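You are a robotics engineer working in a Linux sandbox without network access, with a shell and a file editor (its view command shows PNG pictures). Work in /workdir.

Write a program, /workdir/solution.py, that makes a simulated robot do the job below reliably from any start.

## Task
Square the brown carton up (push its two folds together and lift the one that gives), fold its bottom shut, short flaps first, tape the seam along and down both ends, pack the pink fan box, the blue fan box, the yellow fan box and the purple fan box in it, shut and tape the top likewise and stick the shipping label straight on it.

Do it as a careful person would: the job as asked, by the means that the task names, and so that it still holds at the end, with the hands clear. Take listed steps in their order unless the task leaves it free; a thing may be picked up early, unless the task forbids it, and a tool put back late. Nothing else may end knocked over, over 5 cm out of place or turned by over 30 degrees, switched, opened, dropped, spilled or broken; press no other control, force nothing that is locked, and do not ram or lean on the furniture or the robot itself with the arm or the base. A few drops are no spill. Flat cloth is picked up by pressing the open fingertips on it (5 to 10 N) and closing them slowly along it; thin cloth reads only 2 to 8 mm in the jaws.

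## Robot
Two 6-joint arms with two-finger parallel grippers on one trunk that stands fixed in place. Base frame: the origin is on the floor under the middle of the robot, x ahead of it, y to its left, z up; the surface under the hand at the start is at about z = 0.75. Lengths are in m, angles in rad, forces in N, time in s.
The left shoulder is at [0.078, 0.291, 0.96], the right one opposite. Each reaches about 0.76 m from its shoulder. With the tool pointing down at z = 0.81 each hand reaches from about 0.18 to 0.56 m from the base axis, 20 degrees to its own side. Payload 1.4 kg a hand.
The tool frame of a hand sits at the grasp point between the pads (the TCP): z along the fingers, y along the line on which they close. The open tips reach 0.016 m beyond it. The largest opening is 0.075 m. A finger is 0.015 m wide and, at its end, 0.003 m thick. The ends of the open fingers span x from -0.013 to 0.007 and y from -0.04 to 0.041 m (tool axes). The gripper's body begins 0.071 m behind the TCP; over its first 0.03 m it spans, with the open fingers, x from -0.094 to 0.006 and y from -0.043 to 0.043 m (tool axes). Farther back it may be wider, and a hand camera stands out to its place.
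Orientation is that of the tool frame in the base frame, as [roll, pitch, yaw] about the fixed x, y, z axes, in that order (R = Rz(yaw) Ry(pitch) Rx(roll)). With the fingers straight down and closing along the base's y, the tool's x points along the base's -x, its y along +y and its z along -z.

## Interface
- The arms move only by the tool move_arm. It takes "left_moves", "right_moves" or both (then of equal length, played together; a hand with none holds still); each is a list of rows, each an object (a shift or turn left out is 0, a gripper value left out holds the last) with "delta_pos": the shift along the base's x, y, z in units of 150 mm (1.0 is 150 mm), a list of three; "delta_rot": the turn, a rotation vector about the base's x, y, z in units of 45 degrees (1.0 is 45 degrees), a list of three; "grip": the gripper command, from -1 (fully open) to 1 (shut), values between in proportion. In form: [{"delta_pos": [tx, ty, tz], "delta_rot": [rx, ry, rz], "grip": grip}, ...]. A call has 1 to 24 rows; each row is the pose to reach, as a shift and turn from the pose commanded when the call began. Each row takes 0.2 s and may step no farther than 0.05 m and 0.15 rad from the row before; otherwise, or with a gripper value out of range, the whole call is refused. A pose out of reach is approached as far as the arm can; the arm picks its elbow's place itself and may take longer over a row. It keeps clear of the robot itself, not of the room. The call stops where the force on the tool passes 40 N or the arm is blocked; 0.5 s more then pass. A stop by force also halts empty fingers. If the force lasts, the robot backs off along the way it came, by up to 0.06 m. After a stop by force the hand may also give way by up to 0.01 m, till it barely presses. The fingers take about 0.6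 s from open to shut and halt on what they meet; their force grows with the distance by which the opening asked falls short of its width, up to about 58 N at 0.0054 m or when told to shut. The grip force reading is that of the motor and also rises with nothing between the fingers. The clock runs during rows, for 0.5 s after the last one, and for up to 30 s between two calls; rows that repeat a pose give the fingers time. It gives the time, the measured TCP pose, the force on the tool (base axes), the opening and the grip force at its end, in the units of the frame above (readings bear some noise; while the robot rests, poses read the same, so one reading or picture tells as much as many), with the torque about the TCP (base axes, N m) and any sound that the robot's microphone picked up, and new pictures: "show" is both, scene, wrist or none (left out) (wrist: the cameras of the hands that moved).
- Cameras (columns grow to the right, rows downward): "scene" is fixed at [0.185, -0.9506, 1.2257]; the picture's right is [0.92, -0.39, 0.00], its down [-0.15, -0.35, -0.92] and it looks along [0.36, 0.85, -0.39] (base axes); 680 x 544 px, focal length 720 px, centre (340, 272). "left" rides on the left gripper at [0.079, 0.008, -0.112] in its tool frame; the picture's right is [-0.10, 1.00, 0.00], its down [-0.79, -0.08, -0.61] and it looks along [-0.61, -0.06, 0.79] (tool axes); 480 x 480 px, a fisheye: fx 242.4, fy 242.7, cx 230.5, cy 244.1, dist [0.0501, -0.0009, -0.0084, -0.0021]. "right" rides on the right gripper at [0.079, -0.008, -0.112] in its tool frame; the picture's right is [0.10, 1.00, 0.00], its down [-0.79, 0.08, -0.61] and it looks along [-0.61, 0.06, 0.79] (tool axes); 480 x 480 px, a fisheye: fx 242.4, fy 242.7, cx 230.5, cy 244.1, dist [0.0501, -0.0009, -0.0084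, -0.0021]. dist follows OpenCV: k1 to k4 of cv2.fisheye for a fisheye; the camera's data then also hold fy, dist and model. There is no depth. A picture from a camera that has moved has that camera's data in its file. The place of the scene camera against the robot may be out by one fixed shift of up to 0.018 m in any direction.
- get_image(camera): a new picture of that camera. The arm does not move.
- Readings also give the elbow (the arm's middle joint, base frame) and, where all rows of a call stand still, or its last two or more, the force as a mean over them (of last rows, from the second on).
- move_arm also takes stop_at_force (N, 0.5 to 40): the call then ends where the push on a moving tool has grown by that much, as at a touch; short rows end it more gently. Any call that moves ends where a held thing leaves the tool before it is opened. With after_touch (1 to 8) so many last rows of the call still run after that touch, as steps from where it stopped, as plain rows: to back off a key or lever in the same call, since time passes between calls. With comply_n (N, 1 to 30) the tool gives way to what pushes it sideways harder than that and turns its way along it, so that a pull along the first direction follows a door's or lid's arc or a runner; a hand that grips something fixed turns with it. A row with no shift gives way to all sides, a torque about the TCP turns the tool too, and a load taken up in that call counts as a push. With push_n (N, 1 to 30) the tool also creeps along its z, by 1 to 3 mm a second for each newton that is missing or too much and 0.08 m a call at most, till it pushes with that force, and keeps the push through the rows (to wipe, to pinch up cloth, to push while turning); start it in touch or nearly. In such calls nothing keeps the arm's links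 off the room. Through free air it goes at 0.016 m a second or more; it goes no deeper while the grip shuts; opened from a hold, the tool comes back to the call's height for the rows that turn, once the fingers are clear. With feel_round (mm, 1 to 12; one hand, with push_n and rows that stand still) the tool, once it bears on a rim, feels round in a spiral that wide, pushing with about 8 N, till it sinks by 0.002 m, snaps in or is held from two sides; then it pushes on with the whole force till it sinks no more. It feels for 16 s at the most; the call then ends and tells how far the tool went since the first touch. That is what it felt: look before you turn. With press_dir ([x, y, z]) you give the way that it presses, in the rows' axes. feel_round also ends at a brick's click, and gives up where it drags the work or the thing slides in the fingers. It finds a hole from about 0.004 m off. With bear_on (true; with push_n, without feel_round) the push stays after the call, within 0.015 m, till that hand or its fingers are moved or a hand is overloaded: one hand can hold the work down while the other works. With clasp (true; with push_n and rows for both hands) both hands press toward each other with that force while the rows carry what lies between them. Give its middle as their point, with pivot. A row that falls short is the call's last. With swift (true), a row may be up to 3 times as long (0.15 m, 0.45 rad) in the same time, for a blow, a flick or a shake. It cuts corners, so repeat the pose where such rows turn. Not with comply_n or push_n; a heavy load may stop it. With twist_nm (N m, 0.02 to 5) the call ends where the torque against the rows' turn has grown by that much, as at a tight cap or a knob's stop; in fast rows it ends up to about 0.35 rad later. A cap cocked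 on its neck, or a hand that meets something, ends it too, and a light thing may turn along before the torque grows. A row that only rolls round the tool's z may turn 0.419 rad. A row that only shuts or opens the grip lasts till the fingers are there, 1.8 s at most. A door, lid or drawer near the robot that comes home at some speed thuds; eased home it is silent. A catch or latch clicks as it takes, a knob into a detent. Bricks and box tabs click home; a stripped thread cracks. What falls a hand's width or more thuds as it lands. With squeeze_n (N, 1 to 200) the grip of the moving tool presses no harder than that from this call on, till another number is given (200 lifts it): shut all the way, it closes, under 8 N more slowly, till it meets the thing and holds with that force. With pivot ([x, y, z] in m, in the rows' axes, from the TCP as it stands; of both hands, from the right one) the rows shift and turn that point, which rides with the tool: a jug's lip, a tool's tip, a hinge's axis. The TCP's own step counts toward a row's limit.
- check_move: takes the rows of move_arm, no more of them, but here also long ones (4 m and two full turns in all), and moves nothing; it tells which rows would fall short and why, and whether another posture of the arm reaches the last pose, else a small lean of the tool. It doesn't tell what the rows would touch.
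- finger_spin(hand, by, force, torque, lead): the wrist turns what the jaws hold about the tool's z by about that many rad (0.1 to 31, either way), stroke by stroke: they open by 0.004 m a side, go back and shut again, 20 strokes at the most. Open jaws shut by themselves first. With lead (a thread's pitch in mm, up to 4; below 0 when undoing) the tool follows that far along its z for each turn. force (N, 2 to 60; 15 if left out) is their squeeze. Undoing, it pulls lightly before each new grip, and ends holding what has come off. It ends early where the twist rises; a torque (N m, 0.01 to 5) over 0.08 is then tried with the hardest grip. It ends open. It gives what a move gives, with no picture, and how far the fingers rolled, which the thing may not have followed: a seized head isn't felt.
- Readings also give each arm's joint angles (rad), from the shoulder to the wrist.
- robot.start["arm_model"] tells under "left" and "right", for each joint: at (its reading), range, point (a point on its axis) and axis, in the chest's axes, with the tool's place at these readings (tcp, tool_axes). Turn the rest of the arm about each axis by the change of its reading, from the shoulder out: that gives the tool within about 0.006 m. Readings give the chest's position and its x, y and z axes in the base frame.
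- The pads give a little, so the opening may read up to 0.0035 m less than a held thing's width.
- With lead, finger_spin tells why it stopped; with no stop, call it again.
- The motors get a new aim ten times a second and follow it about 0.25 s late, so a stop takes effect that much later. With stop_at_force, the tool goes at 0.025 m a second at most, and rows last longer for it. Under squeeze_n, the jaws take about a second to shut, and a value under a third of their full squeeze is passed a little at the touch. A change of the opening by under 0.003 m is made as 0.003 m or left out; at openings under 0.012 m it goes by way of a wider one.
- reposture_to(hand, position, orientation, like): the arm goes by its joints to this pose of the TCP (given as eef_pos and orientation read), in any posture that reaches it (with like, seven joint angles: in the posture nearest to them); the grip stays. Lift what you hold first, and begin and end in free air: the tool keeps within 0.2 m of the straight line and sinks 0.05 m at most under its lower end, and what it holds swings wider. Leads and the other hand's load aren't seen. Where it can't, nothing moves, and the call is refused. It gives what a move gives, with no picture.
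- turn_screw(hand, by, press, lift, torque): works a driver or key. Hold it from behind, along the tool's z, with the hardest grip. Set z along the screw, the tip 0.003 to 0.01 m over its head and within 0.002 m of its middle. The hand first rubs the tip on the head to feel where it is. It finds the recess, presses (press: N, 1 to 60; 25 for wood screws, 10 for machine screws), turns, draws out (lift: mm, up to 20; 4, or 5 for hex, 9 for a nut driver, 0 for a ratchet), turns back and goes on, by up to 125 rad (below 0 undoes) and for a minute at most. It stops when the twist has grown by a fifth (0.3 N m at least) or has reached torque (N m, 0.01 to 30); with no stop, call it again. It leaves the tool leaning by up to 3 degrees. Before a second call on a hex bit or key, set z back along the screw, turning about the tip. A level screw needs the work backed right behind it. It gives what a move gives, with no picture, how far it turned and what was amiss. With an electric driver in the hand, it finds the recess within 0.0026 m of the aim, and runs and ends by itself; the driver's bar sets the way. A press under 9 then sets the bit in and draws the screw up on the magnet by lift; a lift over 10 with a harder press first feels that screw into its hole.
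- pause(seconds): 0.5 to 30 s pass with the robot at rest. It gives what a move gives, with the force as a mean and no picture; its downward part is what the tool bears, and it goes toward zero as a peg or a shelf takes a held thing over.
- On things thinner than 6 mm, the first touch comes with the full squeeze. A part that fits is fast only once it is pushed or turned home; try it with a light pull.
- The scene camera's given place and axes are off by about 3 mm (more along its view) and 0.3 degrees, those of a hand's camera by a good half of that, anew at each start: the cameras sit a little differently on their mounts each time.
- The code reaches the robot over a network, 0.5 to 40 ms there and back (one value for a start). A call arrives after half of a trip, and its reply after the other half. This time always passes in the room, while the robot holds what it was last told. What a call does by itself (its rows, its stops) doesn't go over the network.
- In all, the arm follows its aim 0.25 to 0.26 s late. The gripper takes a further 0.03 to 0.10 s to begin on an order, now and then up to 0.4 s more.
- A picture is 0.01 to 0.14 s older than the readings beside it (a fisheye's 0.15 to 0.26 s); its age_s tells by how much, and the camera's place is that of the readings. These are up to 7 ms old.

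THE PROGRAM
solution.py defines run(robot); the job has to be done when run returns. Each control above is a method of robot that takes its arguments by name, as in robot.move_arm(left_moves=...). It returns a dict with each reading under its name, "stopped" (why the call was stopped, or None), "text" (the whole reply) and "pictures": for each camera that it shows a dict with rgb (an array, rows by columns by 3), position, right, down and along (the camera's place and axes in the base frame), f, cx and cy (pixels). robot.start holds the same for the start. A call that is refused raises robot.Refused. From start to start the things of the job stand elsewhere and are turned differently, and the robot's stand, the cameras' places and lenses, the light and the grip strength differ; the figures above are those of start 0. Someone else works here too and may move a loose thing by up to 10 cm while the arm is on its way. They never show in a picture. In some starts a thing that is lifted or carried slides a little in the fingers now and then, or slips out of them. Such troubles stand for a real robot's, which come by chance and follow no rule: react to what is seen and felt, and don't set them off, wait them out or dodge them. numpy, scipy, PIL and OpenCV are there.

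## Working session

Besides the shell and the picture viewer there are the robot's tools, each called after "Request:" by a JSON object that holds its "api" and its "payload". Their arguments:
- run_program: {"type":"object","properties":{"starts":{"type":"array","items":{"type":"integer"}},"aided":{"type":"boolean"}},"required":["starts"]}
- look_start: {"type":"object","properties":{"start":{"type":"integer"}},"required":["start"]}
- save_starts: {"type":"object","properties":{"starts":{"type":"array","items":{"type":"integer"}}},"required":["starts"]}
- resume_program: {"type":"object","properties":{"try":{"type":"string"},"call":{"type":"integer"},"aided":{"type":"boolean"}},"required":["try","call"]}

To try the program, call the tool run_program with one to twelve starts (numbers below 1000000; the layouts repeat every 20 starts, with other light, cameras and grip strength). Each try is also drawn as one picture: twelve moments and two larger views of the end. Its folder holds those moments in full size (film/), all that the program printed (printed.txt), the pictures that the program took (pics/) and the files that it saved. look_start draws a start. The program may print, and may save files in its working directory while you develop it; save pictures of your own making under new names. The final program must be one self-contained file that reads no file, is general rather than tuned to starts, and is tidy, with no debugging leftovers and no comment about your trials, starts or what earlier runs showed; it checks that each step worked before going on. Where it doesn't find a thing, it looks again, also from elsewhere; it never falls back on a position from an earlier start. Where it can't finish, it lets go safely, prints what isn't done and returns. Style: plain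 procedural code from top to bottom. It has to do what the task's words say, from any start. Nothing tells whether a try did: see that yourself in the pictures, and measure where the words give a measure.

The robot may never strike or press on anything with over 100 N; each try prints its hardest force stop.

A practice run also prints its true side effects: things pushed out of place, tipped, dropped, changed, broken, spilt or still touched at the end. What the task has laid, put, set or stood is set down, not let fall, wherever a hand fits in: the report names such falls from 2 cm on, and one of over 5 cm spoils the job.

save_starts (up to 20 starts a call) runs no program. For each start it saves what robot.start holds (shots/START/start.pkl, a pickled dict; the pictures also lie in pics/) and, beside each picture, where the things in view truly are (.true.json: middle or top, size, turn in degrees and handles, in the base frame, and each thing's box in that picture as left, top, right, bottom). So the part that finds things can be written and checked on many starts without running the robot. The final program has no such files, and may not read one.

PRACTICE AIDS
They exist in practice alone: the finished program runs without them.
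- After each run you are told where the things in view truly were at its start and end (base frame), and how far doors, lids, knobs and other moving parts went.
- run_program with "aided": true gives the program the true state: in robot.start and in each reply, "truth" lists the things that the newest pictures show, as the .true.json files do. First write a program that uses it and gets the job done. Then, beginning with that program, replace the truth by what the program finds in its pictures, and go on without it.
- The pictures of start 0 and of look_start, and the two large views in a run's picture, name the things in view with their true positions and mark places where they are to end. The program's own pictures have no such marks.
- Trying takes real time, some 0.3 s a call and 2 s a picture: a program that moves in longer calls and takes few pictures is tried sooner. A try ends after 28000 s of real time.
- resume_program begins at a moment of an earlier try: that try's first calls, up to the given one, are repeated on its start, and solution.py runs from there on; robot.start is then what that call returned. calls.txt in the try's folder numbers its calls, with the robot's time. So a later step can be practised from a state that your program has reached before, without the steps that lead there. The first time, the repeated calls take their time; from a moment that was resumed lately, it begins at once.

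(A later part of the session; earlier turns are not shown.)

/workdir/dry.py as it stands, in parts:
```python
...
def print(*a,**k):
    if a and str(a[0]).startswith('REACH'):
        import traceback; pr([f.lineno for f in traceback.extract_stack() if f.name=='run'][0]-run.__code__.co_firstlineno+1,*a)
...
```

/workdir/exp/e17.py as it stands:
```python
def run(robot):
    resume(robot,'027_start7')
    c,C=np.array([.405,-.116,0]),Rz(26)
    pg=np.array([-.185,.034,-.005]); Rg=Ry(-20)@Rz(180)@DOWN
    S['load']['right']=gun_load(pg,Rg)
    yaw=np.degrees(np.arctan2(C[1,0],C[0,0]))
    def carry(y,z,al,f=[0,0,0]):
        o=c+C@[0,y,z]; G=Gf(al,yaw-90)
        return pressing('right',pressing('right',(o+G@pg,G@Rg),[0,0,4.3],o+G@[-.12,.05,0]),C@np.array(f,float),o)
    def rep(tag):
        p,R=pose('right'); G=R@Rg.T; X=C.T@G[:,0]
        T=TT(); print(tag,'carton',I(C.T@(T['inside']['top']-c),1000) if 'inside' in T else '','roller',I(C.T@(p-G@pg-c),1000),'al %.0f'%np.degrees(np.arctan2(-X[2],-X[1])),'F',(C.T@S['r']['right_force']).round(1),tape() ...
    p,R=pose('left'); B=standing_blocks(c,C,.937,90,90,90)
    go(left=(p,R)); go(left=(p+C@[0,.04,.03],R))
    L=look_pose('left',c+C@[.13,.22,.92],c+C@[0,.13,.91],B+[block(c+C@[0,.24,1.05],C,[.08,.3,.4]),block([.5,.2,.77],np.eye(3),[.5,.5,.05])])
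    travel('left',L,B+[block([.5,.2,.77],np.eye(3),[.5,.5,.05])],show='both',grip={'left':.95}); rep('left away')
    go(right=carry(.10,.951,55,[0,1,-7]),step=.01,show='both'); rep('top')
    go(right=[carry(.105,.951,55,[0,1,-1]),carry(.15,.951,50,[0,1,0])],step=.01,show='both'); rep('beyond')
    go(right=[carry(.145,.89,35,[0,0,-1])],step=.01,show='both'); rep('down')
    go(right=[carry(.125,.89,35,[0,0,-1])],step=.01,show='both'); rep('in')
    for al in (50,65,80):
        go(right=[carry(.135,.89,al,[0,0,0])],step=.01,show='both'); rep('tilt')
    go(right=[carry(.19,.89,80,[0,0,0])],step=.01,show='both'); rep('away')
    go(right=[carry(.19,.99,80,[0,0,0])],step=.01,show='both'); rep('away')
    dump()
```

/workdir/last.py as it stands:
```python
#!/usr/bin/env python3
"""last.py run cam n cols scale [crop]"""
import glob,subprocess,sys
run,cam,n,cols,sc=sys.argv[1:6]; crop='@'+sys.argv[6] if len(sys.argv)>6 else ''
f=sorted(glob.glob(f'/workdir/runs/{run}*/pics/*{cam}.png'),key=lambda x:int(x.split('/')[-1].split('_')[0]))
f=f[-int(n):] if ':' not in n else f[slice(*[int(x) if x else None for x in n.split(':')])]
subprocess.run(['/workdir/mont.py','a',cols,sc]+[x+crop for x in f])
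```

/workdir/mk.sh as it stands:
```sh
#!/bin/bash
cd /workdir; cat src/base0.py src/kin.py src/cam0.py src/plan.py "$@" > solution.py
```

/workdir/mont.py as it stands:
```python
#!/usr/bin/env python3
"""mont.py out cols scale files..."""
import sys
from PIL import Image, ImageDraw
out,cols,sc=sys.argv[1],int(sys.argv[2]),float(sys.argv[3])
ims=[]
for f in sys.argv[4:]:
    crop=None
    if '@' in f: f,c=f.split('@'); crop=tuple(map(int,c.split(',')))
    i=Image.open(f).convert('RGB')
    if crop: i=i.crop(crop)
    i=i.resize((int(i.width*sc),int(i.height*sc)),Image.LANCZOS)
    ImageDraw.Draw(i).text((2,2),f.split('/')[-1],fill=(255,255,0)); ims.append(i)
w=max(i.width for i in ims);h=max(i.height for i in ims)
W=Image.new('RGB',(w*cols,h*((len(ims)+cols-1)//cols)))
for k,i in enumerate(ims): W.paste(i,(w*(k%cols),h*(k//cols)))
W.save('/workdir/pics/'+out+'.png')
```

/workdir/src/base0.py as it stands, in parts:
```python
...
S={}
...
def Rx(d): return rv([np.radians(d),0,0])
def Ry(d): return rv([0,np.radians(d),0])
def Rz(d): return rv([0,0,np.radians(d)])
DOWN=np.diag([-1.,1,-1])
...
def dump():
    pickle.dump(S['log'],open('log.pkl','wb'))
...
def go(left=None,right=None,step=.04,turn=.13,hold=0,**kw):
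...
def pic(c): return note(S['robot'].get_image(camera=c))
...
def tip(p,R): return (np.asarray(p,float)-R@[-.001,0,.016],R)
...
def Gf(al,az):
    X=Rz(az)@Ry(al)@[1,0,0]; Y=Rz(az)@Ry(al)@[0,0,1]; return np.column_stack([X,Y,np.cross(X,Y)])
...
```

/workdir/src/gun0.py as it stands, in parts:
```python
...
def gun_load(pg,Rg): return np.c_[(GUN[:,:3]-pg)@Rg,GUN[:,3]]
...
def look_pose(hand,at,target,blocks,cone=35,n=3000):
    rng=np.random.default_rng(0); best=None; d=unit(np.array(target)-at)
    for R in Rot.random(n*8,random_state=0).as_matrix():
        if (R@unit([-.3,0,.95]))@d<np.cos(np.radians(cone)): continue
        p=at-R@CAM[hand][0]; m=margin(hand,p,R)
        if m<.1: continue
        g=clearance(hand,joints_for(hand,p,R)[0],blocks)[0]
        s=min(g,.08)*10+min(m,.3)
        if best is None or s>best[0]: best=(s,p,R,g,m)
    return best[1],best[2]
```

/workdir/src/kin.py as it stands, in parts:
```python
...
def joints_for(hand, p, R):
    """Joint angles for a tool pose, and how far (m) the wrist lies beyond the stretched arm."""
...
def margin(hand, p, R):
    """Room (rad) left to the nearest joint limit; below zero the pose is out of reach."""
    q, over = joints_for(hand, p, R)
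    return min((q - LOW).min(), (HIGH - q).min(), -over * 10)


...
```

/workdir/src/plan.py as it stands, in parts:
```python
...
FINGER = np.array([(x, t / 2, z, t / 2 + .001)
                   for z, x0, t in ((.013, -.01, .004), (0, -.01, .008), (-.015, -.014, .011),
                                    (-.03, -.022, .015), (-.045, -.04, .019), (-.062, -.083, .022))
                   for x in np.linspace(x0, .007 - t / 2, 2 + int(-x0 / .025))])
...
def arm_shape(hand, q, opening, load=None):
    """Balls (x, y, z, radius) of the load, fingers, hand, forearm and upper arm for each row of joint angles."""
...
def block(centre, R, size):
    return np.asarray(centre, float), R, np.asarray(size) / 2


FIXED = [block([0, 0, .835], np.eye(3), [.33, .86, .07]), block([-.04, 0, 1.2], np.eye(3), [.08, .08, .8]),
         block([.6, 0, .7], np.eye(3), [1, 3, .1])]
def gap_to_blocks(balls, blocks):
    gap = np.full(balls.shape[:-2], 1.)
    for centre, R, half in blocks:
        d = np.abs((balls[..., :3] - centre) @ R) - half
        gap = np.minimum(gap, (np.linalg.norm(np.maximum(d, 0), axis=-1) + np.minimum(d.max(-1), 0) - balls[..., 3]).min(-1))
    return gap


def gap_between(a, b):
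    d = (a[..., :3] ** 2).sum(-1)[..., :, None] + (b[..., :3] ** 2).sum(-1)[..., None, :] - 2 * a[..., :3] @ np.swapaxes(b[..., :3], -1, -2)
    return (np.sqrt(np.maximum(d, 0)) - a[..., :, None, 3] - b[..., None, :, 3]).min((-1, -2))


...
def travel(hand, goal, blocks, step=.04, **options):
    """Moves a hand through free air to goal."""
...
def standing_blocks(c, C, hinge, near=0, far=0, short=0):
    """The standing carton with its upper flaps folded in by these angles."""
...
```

View /workdir/pics/a.png

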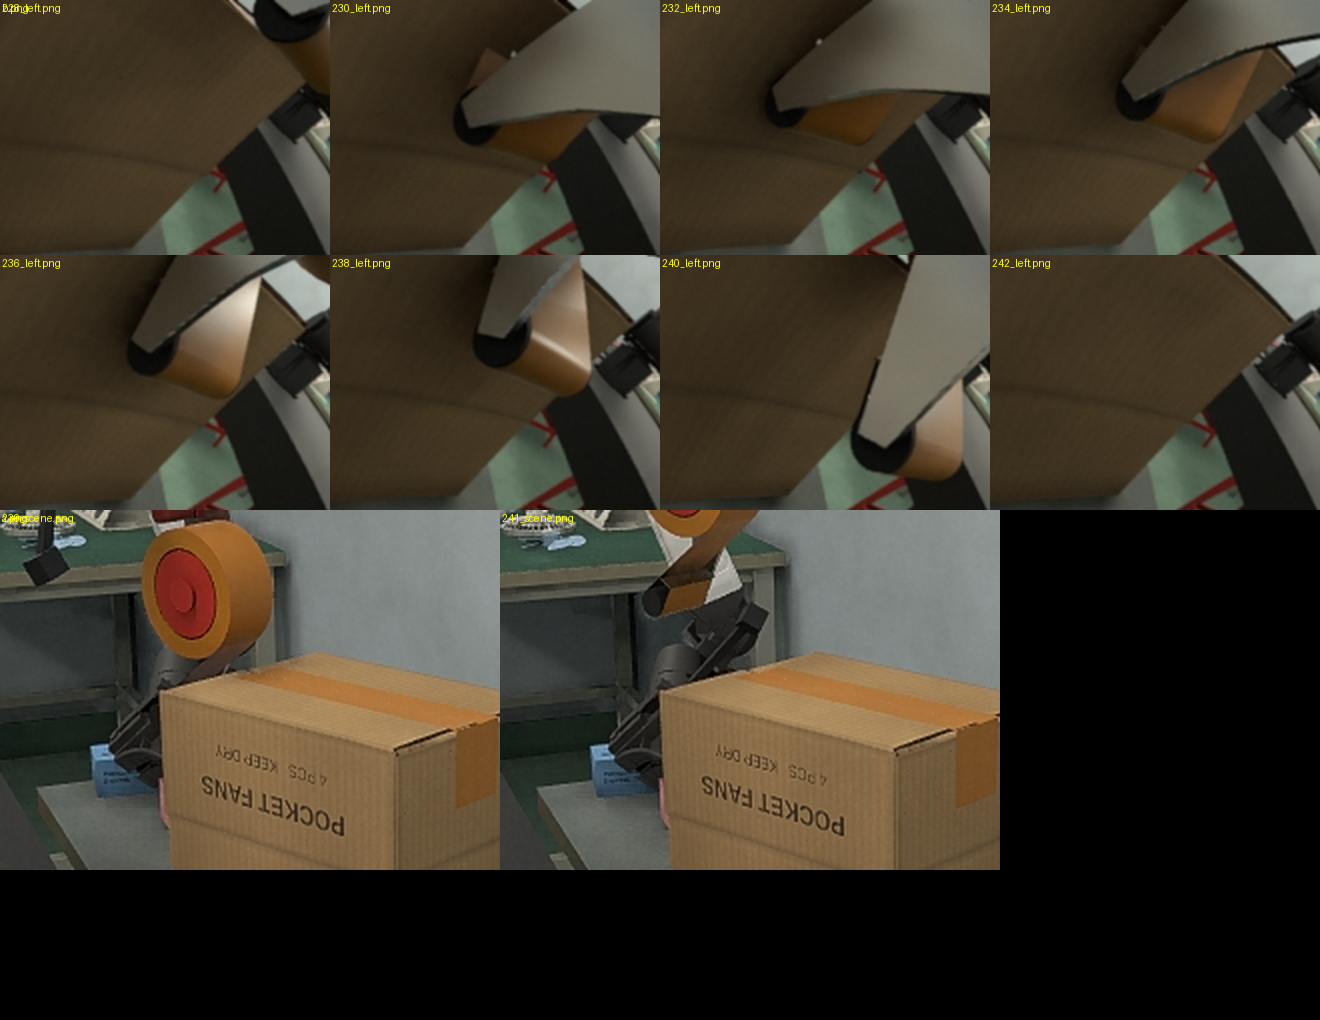

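```bash
cd /workdir && sed -i 's/    return best\[1\],best\[2\]/    print("REACH look",best[3:]); return best[1],best[2]/; s/unit(\[-.3,0,.95\])/unit([-.5,0,.86])/' src/gun0.py && python3 - <<'EOF'
s=open('/workdir/exp/e17.py').read()
a=s.index("    L=look_pose")
s=s[:a]+'''    L=look_pose('left',c+C@[.11,.21,.97],c+C@[0,.13,.92],B+[block(c+C@[0,.22,1.02],C@Rx(45),[.07,.3,.1]),block([.5,.2,.77],np.eye(3),[.5,.5,.05])])
    travel('left',L,B+[block([.5,.2,.77],np.eye(3),[.5,.5,.05])],show='both',grip={'left':.95}); rep('left away')
    go(right=carry(.105,.951,50,[0,1,-7]),step=.01,show='both'); rep('top')
    go(right=[carry(.11,.951,40,[0,1,-1]),carry(.135,.951,35,[0,1,0])],step=.01,show='both'); rep('beyond')
    for z in (.94,.93,.92,.91,.90,.89):
        go(right=[carry(.145,z,30,[0,0,-.5])],step=.01,show='both'); rep('down')
    dump()
'''
open('/workdir/exp/e17.py','w').write(s)
EOF
./mk.sh src/gun0.py exp/e17.py; python3 dry.py 027_start7 174
```

```text
15 REACH look (np.float64(0.014167346722832406), np.float64(0.2884775278203229))
dry ok
```

Request:
{"api": "resume_program", "payload": {"try": "027_start7", "call": 174, "aided": true}}

```text
start 7: the program ran to its end; ended at 377 s after 21 calls; force stops 0; side effects: ec gun is still touched; picture: runs/030_start7/film.png
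truly, at the start (base frame, m): brown carton middle [0.376, -0.057, 0.752], turned -81.0 degrees; pink fan box middle [0.393, 0.149, 0.77], turned 171.0 degrees; brown carton inside top [0.332, -0.064, 0.838], turned -81.0 degrees; blue fan box middle [0.352, 0.269, 0.77], turned 172.0 degrees; yellow fan box middle [0.578, 0.168, 0.77], turned -1.0 degrees; purple fan box middle [0.614, -0.007, 0.77], turned -91.0 degrees; shipping label middle [0.702, -0.299, 0.825], turned -86.0 degrees; brown carton front bottom flap middle [0.283, -0.071, 0.752], turned to 0.0 degrees (shut 90.0, open 0.0); brown carton left bottom flap middle [0.281, -0.036, 0.759], turned to 0.0 degrees (shut 90.0, open 0.0); brown carton left wall middle [0.37, -0.022, 0.759], turned to 2.0 degrees (shut 90.0, open 0.0); brown carton back bottom flap middle [0.309, -0.239, 0.762], turned to 0.0 degrees (shut 90.0, open 0.0); brown carton back wall middle [0.402, -0.225, 0.762], turned to 178.0 degrees (shut 90.0, open 0.0); brown carton left top flap middle [0.459, -0.009, 0.759], turned to 0.0 degrees (shut 90.0, open 0.0); brown carton front top flap middle [0.468, -0.043, 0.752], turned to 0.0 degrees (shut 90.0, open 0.0); brown carton right bottom flap middle [0.318, -0.273, 0.755], turned to -0.0 degrees (shut 90.0, open 0.0); brown carton right wall middle [0.407, -0.26, 0.755], turned to 2.0 degrees (shut 90.0, open 0.0)
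truly, at the end (base frame, m): brown carton middle [0.328, -0.151, 0.886], turned -64.0 degrees; pink fan box middle [0.393, 0.15, 0.77], turned 172.0 degrees; brown carton inside top [0.406, -0.112, 0.931], turned -64.0 degrees; blue fan box middle [0.352, 0.269, 0.77], turned 172.0 degrees; yellow fan box middle [0.578, 0.168, 0.77], turned -1.0 degrees; purple fan box middle [0.614, -0.007, 0.77], turned -91.0 degrees; shipping label middle [0.702, -0.299, 0.825], turned -86.0 degrees; red tape gun middle [0.304, 0.095, 1.01], turned -61.0 degrees; brown carton left wall middle [0.353, -0.005, 0.886], turned to 88.3 degrees (shut 90.0, open 0.0); brown carton left top flap middle [0.353, -0.005, 0.797], turned to 0.2 degrees (shut 90.0, open 0.0); brown carton left bottom flap middle [0.371, -0.044, 0.933], turned to 90.0 degrees (shut 90.0, open 0.0); brown carton front bottom flap middle [0.366, -0.132, 0.937], turned to 90.3 degrees (shut 90.0, open 0.0); brown carton back bottom flap middle [0.447, -0.098, 0.937], turned to 90.1 degrees (shut 90.0, open 0.0); brown carton back wall middle [0.486, -0.079, 0.886], turned to 91.7 degrees (shut 90.0, open 0.0); brown carton front top flap middle [0.329, -0.15, 0.793], turned to 1.9 degrees (shut 90.0, open 0.0); brown carton back top flap middle [0.485, -0.079, 0.793], turned to 0.5 degrees (shut 90.0, open 0.0)
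truly, parts that move: brown carton front bottom flap turns from 90 (shut) to 0 (open) degrees: 0 at the start, 0 to 90.3 on the way, 90.3 at the end; brown carton left bottom flap turns from 90 (shut) to 0 (open) degrees: 0 at the start, 0 to 90 on the way, 90 at the end; brown carton left wall turns from 90 (shut) to 0 (open) degrees: 2 at the start, 2 to 88.3 on the way, 88.3 at the end; brown carton back bottom flap turns from 90 (shut) to 0 (open) degrees: 0 at the start, 0 to 90.2 on the way, 90.1 at the end; brown carton back wall turns from 90 (shut) to 0 (open) degrees: 178 at the start, 91.7 to 178 on the way, 91.7 at the end; brown carton left top flap turns from 90 (shut) to 0 (open) degrees: 0 at the start, 0 to 0.2 on the way, 0.2 at the end; brown carton front top flap turns from 90 (shut) to 0 (open) degrees: 0 at the start, 0 to 3.9 on the way, 1.9 at the end; brown carton right bottom flap turns from 90 (shut) to 0 (open) degrees: -0 at the start, -0 to 90 on the way, 90 at the end
REACH look (np.float64(0.014053938690628796), np.float64(0.2884775278203229))
left away carton 0,3,931 roller 0,-27,950 al 67 F [-0.4 -1.6  1.7] [] None
top carton 0,3,931 roller -0,107,952 al 51 F [-0.1 -1.3  3. ] [] None
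beyond carton 3,3,931 roller -8,111,965 al 37 F [-5.4 -9.7 -5.8] [] None
down carton 3,3,931 roller -12,110,969 al 36 F [ -7.8 -12.3  -2.3] [] None
down carton 3,3,931 roller -8,117,962 al 38 F [-3.8 -9.7 -0.3] [] None
down carton 3,3,931 roller -6,121,956 al 39 F [-4.  -9.7  2.1] [] None
down carton 3,3,931 roller -5,131,949 al 39 F [-7.3 -8.3  0.2] [] None
down carton 3,3,931 roller 3,147,898 al 34 F [ 0.4 -2.4 -4.8] [] None
down carton 3,3,931 roller 1,146,894 al 34 F [-0.6  0.8 -3.7] [] None
```

```bash
cd /workdir && ./last.py 030 left 8 4 0.9 60,20,420,340; cp pics/a.png pics/b.png;  ./last.py 030 scene 8 4 2 170,170,330,300; ./mont.py a 1 1 pics/b.png pics/a.png
```

```text
(no output)
```

View /workdir/pics/a.png

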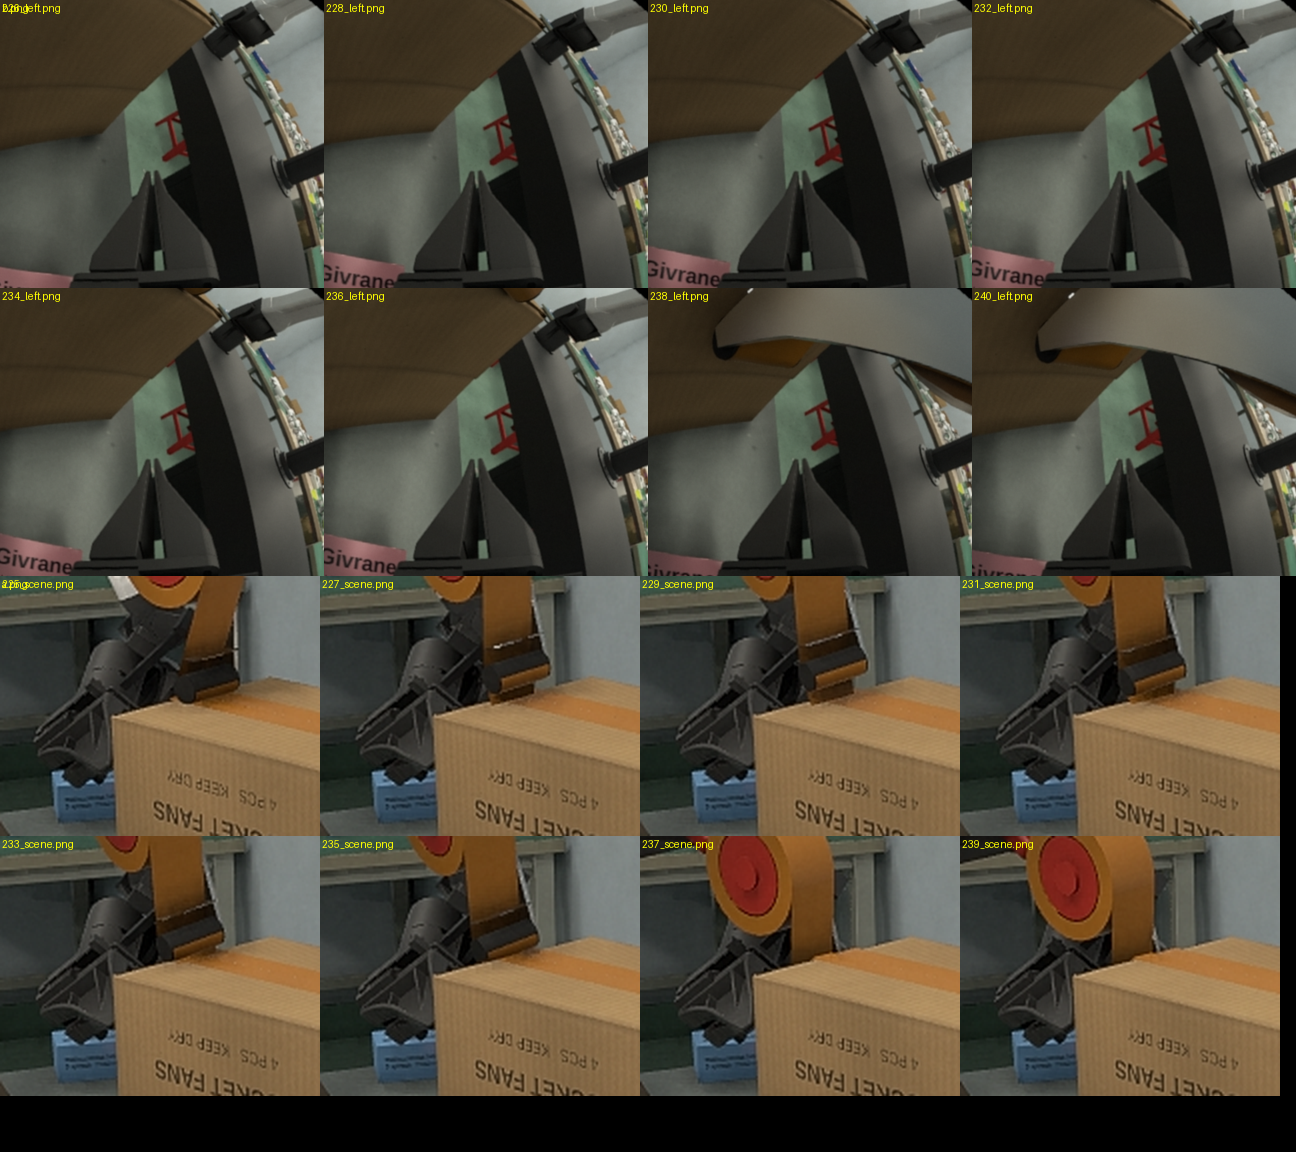

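```bash
cd /workdir && python3 - <<'EOF'
s=open('/workdir/exp/e17.py').read()
a=s.index("    L=look_pose")
s=s[:a].replace("; pic('left')","")+'''    travel('left',(np.array([.3,.35,1.0]),DOWN),B,show='scene'); rep('left away')
    go(right=[carry(-.03,.954,65,[0,1,0]),carry(.03,.954,65,[0,0.5,0])],step=.01,show='scene'); rep('span')
    for al in (75,85,95,105,115,125):
        go(right=[carry(.03,.954+max(0,al-115)*.001,al,[0,0.5,0])],step=.01,show='scene'); rep('tilt')
    go(right=[carry(.03,.97,105,[0,0.5,0]),carry(.08,1.0,85,[0,0.5,0])],step=.01,show='scene'); rep('away')
    dump()
'''
open('/workdir/exp/e18.py','w').write(s)
EOF
./mk.sh src/gun0.py exp/e18.py; python3 dry.py 027_start7 174
```

```text
dry ok
```

Request:
{"api": "resume_program", "payload": {"try": "027_start7", "call": 174, "aided": true}}

```text
start 7: the program ran to its end; ended at 374 s after 11 calls; force stops 0; side effects: ec gun is still touched; picture: runs/031_start7/film.png
truly, at the start (base frame, m): brown carton middle [0.376, -0.057, 0.752], turned -81.0 degrees; pink fan box middle [0.393, 0.149, 0.77], turned 171.0 degrees; brown carton inside top [0.332, -0.064, 0.838], turned -81.0 degrees; blue fan box middle [0.352, 0.269, 0.77], turned 172.0 degrees; yellow fan box middle [0.578, 0.168, 0.77], turned -1.0 degrees; purple fan box middle [0.614, -0.007, 0.77], turned -91.0 degrees; shipping label middle [0.702, -0.299, 0.825], turned -86.0 degrees; brown carton front bottom flap middle [0.283, -0.071, 0.752], turned to 0.0 degrees (shut 90.0, open 0.0); brown carton left bottom flap middle [0.281, -0.036, 0.759], turned to 0.0 degrees (shut 90.0, open 0.0); brown carton left wall middle [0.37, -0.022, 0.759], turned to 2.0 degrees (shut 90.0, open 0.0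); brown carton back bottom flap middle [0.309, -0.239, 0.762], turned to 0.0 degrees (shut 90.0, open 0.0); brown carton back wall middle [0.402, -0.225, 0.762], turned to 178.0 degrees (shut 90.0, open 0.0); brown carton left top flap middle [0.459, -0.009, 0.759], turned to 0.0 degrees (shut 90.0, open 0.0); brown carton front top flap middle [0.468, -0.043, 0.752], turned to 0.0 degrees (shut 90.0, open 0.0); brown carton right bottom flap middle [0.318, -0.273, 0.755], turned to -0.0 degrees (shut 90.0, open 0.0); brown carton right wall middle [0.407, -0.26, 0.755], turned to 2.0 degrees (shut 90.0, open 0.0)
truly, at the end (base frame, m): brown carton middle [0.327, -0.151, 0.886], turned -64.0 degrees; brown carton inside top [0.405, -0.113, 0.931], turned -64.0 degrees; blue fan box middle [0.352, 0.269, 0.77], turned 172.0 degrees; yellow fan box middle [0.578, 0.168, 0.77], turned -1.0 degrees; purple fan box middle [0.614, -0.007, 0.77], turned -91.0 degrees; shipping label middle [0.702, -0.299, 0.825], turned -86.0 degrees; red tape gun middle [0.384, -0.073, 1.145], turned -47.0 degrees; brown carton left bottom flap middle [0.371, -0.045, 0.933], turned to 90.0 degrees (shut 90.0, open 0.0); brown carton front bottom flap middle [0.366, -0.132, 0.937], turned to 90.3 degrees (shut 90.0, open 0.0); brown carton back bottom flap middle [0.447, -0.098, 0.937], turned to 90.2 degrees (shut 90.0, open 0.0); brown carton right bottom flap middle [0.442, -0.185, 0.933], turned to 90.0 degrees (shut 90.0, open 0.0); brown carton left wall middle [0.353, -0.005, 0.886], turned to 88.3 degrees (shut 90.0, open 0.0); brown carton back wall middle [0.485, -0.079, 0.886], turned to 91.7 degrees (shut 90.0, open 0.0); brown carton right wall middle [0.46, -0.224, 0.886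], turned to 88.3 degrees (shut 90.0, open 0.0); brown carton left top flap middle [0.353, -0.005, 0.797], turned to 0.2 degrees (shut 90.0, open 0.0); brown carton front top flap middle [0.329, -0.15, 0.793], turned to 2.3 degrees (shut 90.0, open 0.0)
truly, parts that move: brown carton front bottom flap turns from 90 (shut) to 0 (open) degrees: 0 at the start, 0 to 90.3 on the way, 90.3 at the end; brown carton left bottom flap turns from 90 (shut) to 0 (open) degrees: 0 at the start, 0 to 90 on the way, 90 at the end; brown carton left wall turns from 90 (shut) to 0 (open) degrees: 2 at the start, 2 to 88.3 on the way, 88.3 at the end; brown carton back bottom flap turns from 90 (shut) to 0 (open) degrees: 0 at the start, 0 to 90.2 on the way, 90.2 at the end; brown carton back wall turns from 90 (shut) to 0 (open) degrees: 178 at the start, 91.7 to 178 on the way, 91.7 at the end; brown carton left top flap turns from 90 (shut) to 0 (open) degrees: 0 at the start, 0 to 0.2 on the way, 0.2 at the end; brown carton front top flap turns from 90 (shut) to 0 (open) degrees: 0 at the start, 0 to 3.9 on the way, 2.3 at the end; brown carton right bottom flap turns from 90 (shut) to 0 (open) degrees: -0 at the start, -0 to 90 on the way, 90 at the end
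left away carton 0,3,931 roller 0,-28,950 al 67 F [-1.2 -1.5  3.9] [] None
span carton 1,3,931 roller 1,37,954 al 66 F [-0.8 -0.6 -5. ] [] None
tilt carton 1,3,931 roller 4,37,955 al 76 F [ 0.3  1.3 -4.4] [] None
tilt carton 1,3,931 roller 4,37,956 al 86 F [ 0.8  0.2 -4.5] [] None
tilt carton 1,3,931 roller -0,34,955 al 96 F [ 0.9  0.8 -2.8] [] None
tilt carton 1,3,931 roller -1,35,958 al 106 F [-0.2 -0.4 -2.9] [] None
tilt carton 1,3,931 roller -4,35,956 al 115 F [ 0.5 -0.4 -4.2] [] None
tilt carton 1,3,931 roller -4,35,967 al 125 F [ 0.2 -0.2 -3.3] [] None
away carton 1,3,931 roller 1,88,1003 al 86 F [-0.7 -0.  -5.2] [] None
```

```bash
cd /workdir && ./last.py 031 scene 8 4 2.4 220,170,355,305
```

```text
(no output)
```

View /workdir/pics/a.png

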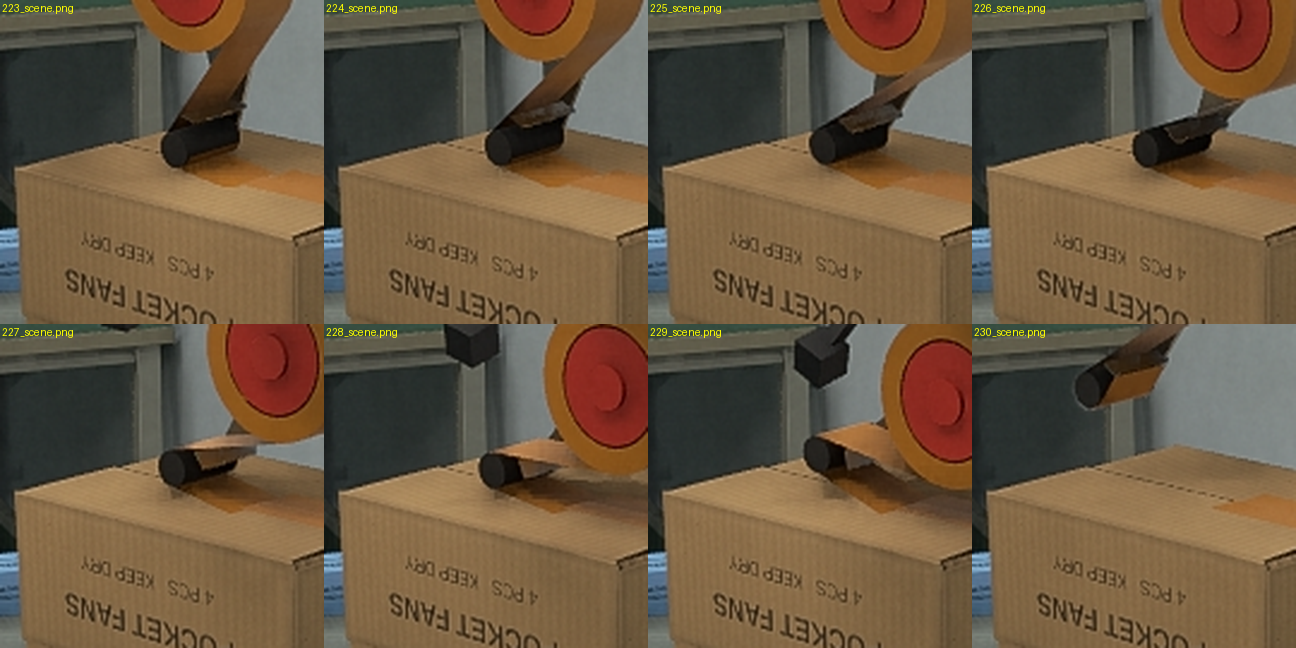

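```bash
cd /workdir && python3 - <<'EOF'
s=open('/workdir/exp/e18.py').read()
a=s.index("    go(right=[carry(-.03")
s=s[:a]+'''    go(right=[carry(-.03,.96,65,[0,1,0]),carry(.03,.96,65,[0,0.5,0])],step=.01,show='scene'); rep('span')
    for y in (.05,.07,.09,.11):
        go(right=[carry(y,.965,65,[0,0.5,0])],step=.01,show='scene'); rep('long')
    go(right=[carry(-.02,.965,65),carry(-.02,.951,65,[0,0,-6])],step=.01,show='scene'); rep('restick')
    go(right=[carry(-.02,.956,65),carry(.01,.956,65),carry(.01,.956,115)],step=.01,show='scene'); rep('tilt')
    for y in (.02,.03,.045,.06,.08):
        go(right=[carry(y,.956,115,[0,0.5,0])],step=.01,show='scene'); rep('pull')
    dump()
'''
open('/workdir/exp/e19.py','w').write(s)
EOF
./mk.sh src/gun0.py exp/e19.py; python3 dry.py 027_start7 174
```

```text
dry ok
```

Request:
{"api": "resume_program", "payload": {"try": "027_start7", "call": 174, "aided": true}}

```text
start 7: the program ran to its end; ended at 382 s after 16 calls; force stops 0; side effects: ec gun is still touched; picture: runs/032_start7/film.png
truly, at the start (base frame, m): brown carton middle [0.376, -0.057, 0.752], turned -81.0 degrees; pink fan box middle [0.393, 0.149, 0.77], turned 171.0 degrees; brown carton inside top [0.332, -0.064, 0.838], turned -81.0 degrees; blue fan box middle [0.352, 0.269, 0.77], turned 172.0 degrees; yellow fan box middle [0.578, 0.168, 0.77], turned -1.0 degrees; purple fan box middle [0.614, -0.007, 0.77], turned -91.0 degrees; shipping label middle [0.702, -0.299, 0.825], turned -86.0 degrees; brown carton front bottom flap middle [0.283, -0.071, 0.752], turned to 0.0 degrees (shut 90.0, open 0.0); brown carton left bottom flap middle [0.281, -0.036, 0.759], turned to 0.0 degrees (shut 90.0, open 0.0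); brown carton left wall middle [0.37, -0.022, 0.759], turned to 2.0 degrees (shut 90.0, open 0.0); brown carton back bottom flap middle [0.309, -0.239, 0.762], turned to 0.0 degrees (shut 90.0, open 0.0); brown carton back wall middle [0.402, -0.225, 0.762], turned to 178.0 degrees (shut 90.0, open 0.0); brown carton left top flap middle [0.459, -0.009, 0.759], turned to 0.0 degrees (shut 90.0, open 0.0); brown carton front top flap middle [0.468, -0.043, 0.752], turned to 0.0 degrees (shut 90.0, open 0.0); brown carton right bottom flap middle [0.318, -0.273, 0.755], turned to -0.0 degrees (shut 90.0, open 0.0); brown carton right wall middle [0.407, -0.26, 0.755], turned to 2.0 degrees (shut 90.0, open 0.0)
truly, at the end (base frame, m): brown carton middle [0.328, -0.151, 0.886], turned -64.0 degrees; brown carton inside top [0.406, -0.112, 0.931], turned -64.0 degrees; blue fan box middle [0.352, 0.269, 0.77], turned 172.0 degrees; yellow fan box middle [0.578, 0.168, 0.77], turned -1.0 degrees; purple fan box middle [0.614, -0.007, 0.77], turned -91.0 degrees; shipping label middle [0.702, -0.299, 0.825], turned -86.0 degrees; red tape gun middle [0.414, -0.136, 1.062], turned 116.0 degrees; brown carton back bottom flap middle [0.447, -0.098, 0.937], turned to 90.1 degrees (shut 90.0, open 0.0); brown carton front bottom flap middle [0.367, -0.132, 0.937], turned to 90.2 degrees (shut 90.0, open 0.0); brown carton right bottom flap middle [0.443, -0.185, 0.933], turned to 90.0 degrees (shut 90.0, open 0.0); brown carton left bottom flap middle [0.371, -0.044, 0.933], turned to 90.0 degrees (shut 90.0, open 0.0); brown carton back wall middle [0.486, -0.078, 0.886], turned to 91.7 degrees (shut 90.0, open 0.0); brown carton right wall middle [0.461, -0.224, 0.886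], turned to 88.3 degrees (shut 90.0, open 0.0); brown carton left wall middle [0.354, -0.005, 0.886], turned to 88.3 degrees (shut 90.0, open 0.0); brown carton right top flap middle [0.461, -0.224, 0.797], turned to -0.1 degrees (shut 90.0, open 0.0); brown carton front top flap middle [0.329, -0.15, 0.793], turned to 1.7 degrees (shut 90.0, open 0.0)
truly, parts that move: brown carton front bottom flap turns from 90 (shut) to 0 (open) degrees: 0 at the start, 0 to 90.3 on the way, 90.2 at the end; brown carton left bottom flap turns from 90 (shut) to 0 (open) degrees: 0 at the start, 0 to 90 on the way, 90 at the end; brown carton left wall turns from 90 (shut) to 0 (open) degrees: 2 at the start, 2 to 88.3 on the way, 88.3 at the end; brown carton back bottom flap turns from 90 (shut) to 0 (open) degrees: 0 at the start, 0 to 90.2 on the way, 90.1 at the end; brown carton back wall turns from 90 (shut) to 0 (open) degrees: 178 at the start, 91.7 to 178 on the way, 91.7 at the end; brown carton left top flap turns from 90 (shut) to 0 (open) degrees: 0 at the start, 0 to 0.2 on the way, 0.2 at the end; brown carton front top flap turns from 90 (shut) to 0 (open) degrees: 0 at the start, 0 to 3.9 on the way, 1.7 at the end; brown carton right bottom flap turns from 90 (shut) to 0 (open) degrees: -0 at the start, -0 to 90 on the way, 90 at the end
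left away carton 0,3,931 roller 0,-28,950 al 67 F [-1.2 -1.5  4.1] [] None
span carton 1,3,931 roller 2,36,960 al 66 F [-1.7 -2.2 -6.7] [] None
long carton 1,3,931 roller 3,56,966 al 66 F [-0.  -0.5 -4. ] [] None
long carton 1,3,931 roller 2,74,965 al 66 F [-2.3 -2.8 -6. ] [] None
long carton 1,3,931 roller 4,96,965 al 66 F [-0.7  0.4 -4. ] [] None
long carton 1,3,931 roller 4,116,966 al 66 F [-1.3 -1.9 -5.5] [] None
restick carton 3,3,931 roller -2,-20,950 al 65 F [0.3 0.4 3.8] [] None
tilt carton 3,3,931 roller -1,11,956 al 115 F [-0.3 -0.9 -5.3] [] None
pull carton 3,3,931 roller -2,24,958 al 116 F [ 0.5 -0.1 -3.3] [] None
pull carton 3,3,931 roller -2,34,958 al 116 F [ 0.4 -0.3 -3.1] [] None
pull carton 3,3,931 roller -2,49,958 al 116 F [-0.1 -0.7 -3.5] [] None
pull carton 3,3,931 roller -2,64,958 al 116 F [-0.1 -0.4 -4. ] [] None
pull carton 3,3,931 roller -1,84,959 al 116 F [ 1.8 -1.  -2.4] [] None
```

```bash
cd /workdir && ./last.py 032 scene 12 4 2.0 195,190,355,305
```

```text
(no output)
```

View /workdir/pics/a.png

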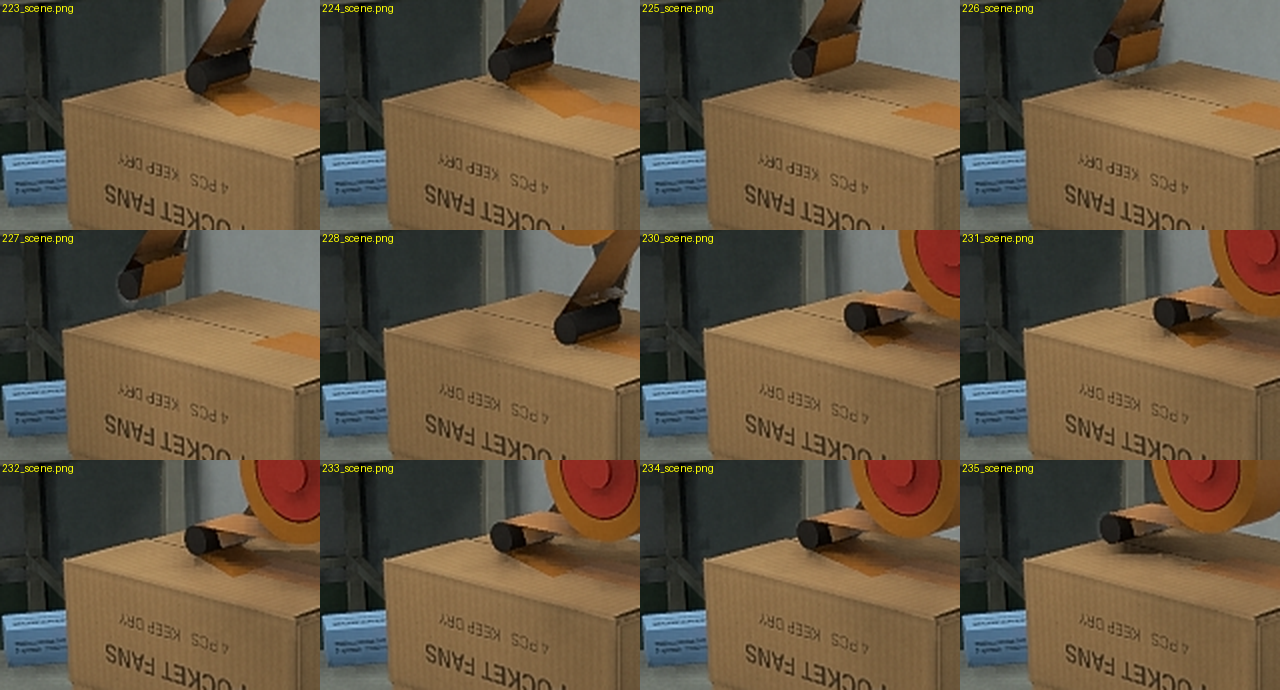

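```bash
cd /workdir
cat > t6.py <<'EOF'
for f in ('base0','kin','cam0','plan','gun0'): exec(open(f'/workdir/src/{f}.py').read())
pg=np.array([-.185,.034,-.005]); Rg=Ry(-20)@Rz(180)@DOWN
S['load']={'left':None,'right':gun_load(pg,Rg)}
import sys
for top in (.939,.857):
  for cx,cy,yaw in [(.405,-.116,26),(.37,-.1,25),(.37,-.2,25),(.42,-.2,25),(.48,-.1,25),(.48,-.2,25),(.42,-.1,10),(.42,-.2,10),(.42,-.1,40),(.42,-.2,40)]:
    c=np.array([cx,cy,0]); C=Rz(yaw); B=standing_blocks(c,C,top-.002,90,90,90)+[block([.5,.4,.77],np.eye(3),[.6,.7,.04])]
    out=[]
    for ae in (15,35):
        P=[(c+C@[0,y,top+z]+Gf(al,yaw-90)@pg,Gf(al,yaw-90)@Rg) for y,z,al in ((.11,.012,ae+10),(.145,.005,ae),(.137,-.05,ae))]
        m=min(margin('right',*x) for x in P)
        Q=np.array([joints_for('right',*x)[0] for x in P])
        nb=arm_shape('right',Q,.02,S['load']['right']); own=gap_to_blocks(nb[:,:-2],FIXED).min(); nb=nb.reshape(1,-1,4)
        cand=[(x,y,az,le,ro) for x in (-.06,.06) for y in (0,.05,.09) for az in range(-180,90,20) for le in (0,15,30,45,60) for ro in (-90,-45,0,45,90,180)]
        T=[tip(c+C@[x,y,top],C@Rz(az)@Ry(-le)@Rz(ro)@DOWN) for x,y,az,le,ro in cand]
        ok=[i for i,t in enumerate(T) if margin('left',*t)>.15]
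        q=np.array([joints_for('left',*T[i])[0] for i in ok]); balls=arm_shape('left',q,.002)
        g=np.minimum(gap_between(balls,nb),gap_to_blocks(balls[:,len(FINGER)*2:-2],FIXED+B)+.02); k=np.argmax(g)
        out.append('ae %d m %.2f own %.3f gap %.3f %s'%(ae,m,own,g[k],cand[ok[k]]))
    print(top,cx,cy,yaw,' | '.join(out))
EOF
time python3 t6.py
```

```text
0.939 0.405 -0.116 26 ae 15 m 0.19 own 0.049 gap -0.003 (0.06, 0.09, -120, 60, 45) | ae 35 m 0.33 own 0.066 gap 0.015 (0.06, 0.09, -120, 60, 45)
0.939 0.37 -0.1 25 ae 15 m 0.12 own 0.034 gap -0.011 (0.06, 0.09, -120, 60, 90) | ae 35 m 0.26 own 0.046 gap 0.007 (0.06, 0.09, -120, 60, 45)
0.939 0.37 -0.2 25 ae 15 m 0.12 own 0.035 gap 0.031 (0.06, 0.05, -120, 60, 0) | ae 35 m 0.28 own 0.053 gap 0.027 (0.06, 0.09, -120, 60, 45)
0.939 0.42 -0.2 25 ae 15 m 0.23 own 0.066 gap 0.027 (0.06, 0.09, -120, 60, 45) | ae 35 m 0.39 own 0.084 gap 0.015 (0.06, 0.09, -120, 60, 45)
0.939 0.48 -0.1 25 ae 15 m 0.31 own 0.080 gap 0.008 (-0.06, 0.05, -40, 45, 45) | ae 35 m 0.45 own 0.088 gap -0.006 (0.06, 0.09, -120, 45, 180)
0.939 0.48 -0.2 25 ae 15 m 0.36 own 0.089 gap 0.016 (0.06, 0.09, -120, 60, 0) | ae 35 m 0.52 own 0.094 gap -0.012 (0.06, 0.09, -120, 60, 0)
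0.939 0.42 -0.1 10 ae 15 m -0.28 own 0.059 gap 0.014 (-0.06, 0.05, -60, 30, 0) | ae 35 m -0.18 own 0.071 gap -0.017 (-0.06, 0.09, -40, 60, -90)
0.939 0.42 -0.2 10 ae 15 m 0.14 own 0.083 gap 0.001 (-0.06, 0.09, -80, 30, 0) | ae 35 m 0.28 own 0.090 gap -0.010 (-0.06, 0.05, 0, 60, 180)
0.939 0.42 -0.1 40 ae 15 m 0.32 own 0.018 gap 0.025 (0.06, 0.09, -120, 60, 45) | ae 35 m 0.48 own 0.044 gap 0.030 (0.06, 0.05, -120, 60, 45)
0.939 0.42 -0.2 40 ae 15 m 0.31 own 0.017 gap 0.050 (0.06, 0.05, -140, 60, 45) | ae 35 m 0.50 own 0.053 gap 0.050 (0.06, 0.05, -140, 60, 45)
0.857 0.405 -0.116 26 ae 15 m 0.19 own -0.015 gap -0.000 (0.06, 0.09, -140, 60, 180) | ae 35 m 0.33 own 0.027 gap 0.020 (0.06, 0.09, -120, 60, 45)
0.857 0.37 -0.1 25 ae 15 m 0.12 own -0.015 gap -0.012 (0.06, 0.09, -140, 60, 180) | ae 35 m 0.26 own 0.025 gap 0.010 (0.06, 0.09, -120, 60, 45)
0.857 0.37 -0.2 25 ae 15 m 0.12 own -0.015 gap 0.040 (0.06, 0, -120, 60, 0) | ae 35 m 0.28 own 0.025 gap 0.033 (0.06, 0.05, -120, 60, 45)
0.857 0.42 -0.2 25 ae 15 m 0.23 own -0.005 gap 0.031 (0.06, 0.05, -120, 60, 0) | ae 35 m 0.39 own 0.034 gap 0.027 (0.06, 0.09, -120, 60, 45)
0.857 0.48 -0.1 25 ae 15 m 0.31 own 0.017 gap 0.022 (-0.06, 0.05, -60, 45, 0) | ae 35 m 0.45 own 0.045 gap 0.006 (0.06, 0.09, -120, 60, 180)
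0.857 0.48 -0.2 25 ae 15 m 0.36 own 0.017 gap 0.027 (0.06, 0.09, -120, 60, 45) | ae 35 m 0.52 own 0.045 gap 0.016 (0.06, 0.09, -120, 60, 45)
0.857 0.42 -0.1 10 ae 15 m -0.13 own 0.036 gap 0.025 (-0.06, 0.05, -80, 30, 0) | ae 35 m 0.11 own 0.044 gap -0.013 (-0.06, 0.09, -100, 15, 0)
0.857 0.42 -0.2 10 ae 15 m 0.14 own 0.036 gap 0.014 (-0.06, 0.05, -80, 30, 0) | ae 35 m 0.28 own 0.045 gap -0.015 (0.06, 0.09, -120, 60, 180)
0.857 0.42 -0.1 40 ae 15 m 0.32 own -0.015 gap 0.033 (0.06, 0.05, -120, 45, 0) | ae 35 m 0.48 own 0.025 gap 0.033 (0.06, 0.05, -120, 60, 45)
0.857 0.42 -0.2 40 ae 15 m 0.27 own -0.015 gap 0.064 (0.06, 0, -140, 60, 0) | ae 35 m 0.48 own 0.025 gap 0.051 (0.06, 0, -140, 60, 0)
real	0m12.458s
user	0m9.743s
sys	0m2.797s
```

```bash
cd /workdir && cat > lay.py <<'EOF'
import json,glob,numpy as np
def layout(s):
    T={}
    for f in glob.glob(f'/workdir/shots/{s}/pics/*.true.json'):
        j=json.load(open(f))
        for t in (j if isinstance(j,list) else j.get('things',j.get('truth'))): T[t['name']]=t
    return T
if __name__=='__main__':
    import cv2
    W=np.full((4*260,5*300,3),255,np.uint8)
    for s in range(20):
        T=layout(s); ox,oy=s%5*300,s//5*260
        def P(p): return (int(ox+120-p[1]*240),int(oy+250-p[0]*240))
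        def box(c,yaw,x0,x1,y0,y1,col):
            a=np.radians(yaw); R=np.array([[np.cos(a),-np.sin(a)],[np.sin(a),np.cos(a)]])
            cv2.polylines(W,[np.array([P(np.array(c[:2])+R@q) for q in ((x0,y0),(x1,y0),(x1,y1),(x0,y1))])],True,col,1)
        box((0,0),0,0,.165,-.43,.43,(0,0,0)); cv2.putText(W,str(s),(ox+5,oy+20),0,.6,(0,0,0))
        cv2.circle(W,P((.45,-.1)),2,(0,160,0),-1)
        for n,t in T.items():
            if n=='brown carton': box(t['centre'],t['yaw']+90,-.135,.135,-.29,.12,(0,100,160))
            if 'fan box' in n: box(t['centre'],t['yaw'],-.0625,.0625,-.025,.025,(200,0,200))
            if 'label' in n: box(t['centre'],t['yaw'],-.057,.057,-.038,.11,(200,0,0))
            if 'gun' in n: box(t['centre'],t['yaw'],-.16,.16,-.06,.06,(0,0,255))
        print(s,[n[:4] for n in ('pink fan box','blue fan box','yellow fan box','purple fan box','shipping label','red tape gun') if n not in T],end='; ')
    cv2.imwrite('pics/a.png',W)
EOF
python3 lay.py
```

```text
0 ['red ']; 1 []; 2 ['red ']; 3 ['red ']; 4 ['red ']; 5 ['red ']; 6 []; 7 ['red ']; 8 []; 9 ['red ']; 10 ['red ']; 11 []; 12 []; 13 []; 14 []; 15 []; 16 ['red ']; 17 ['red ']; 18 ['red ']; 19 ['red ']; 
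```

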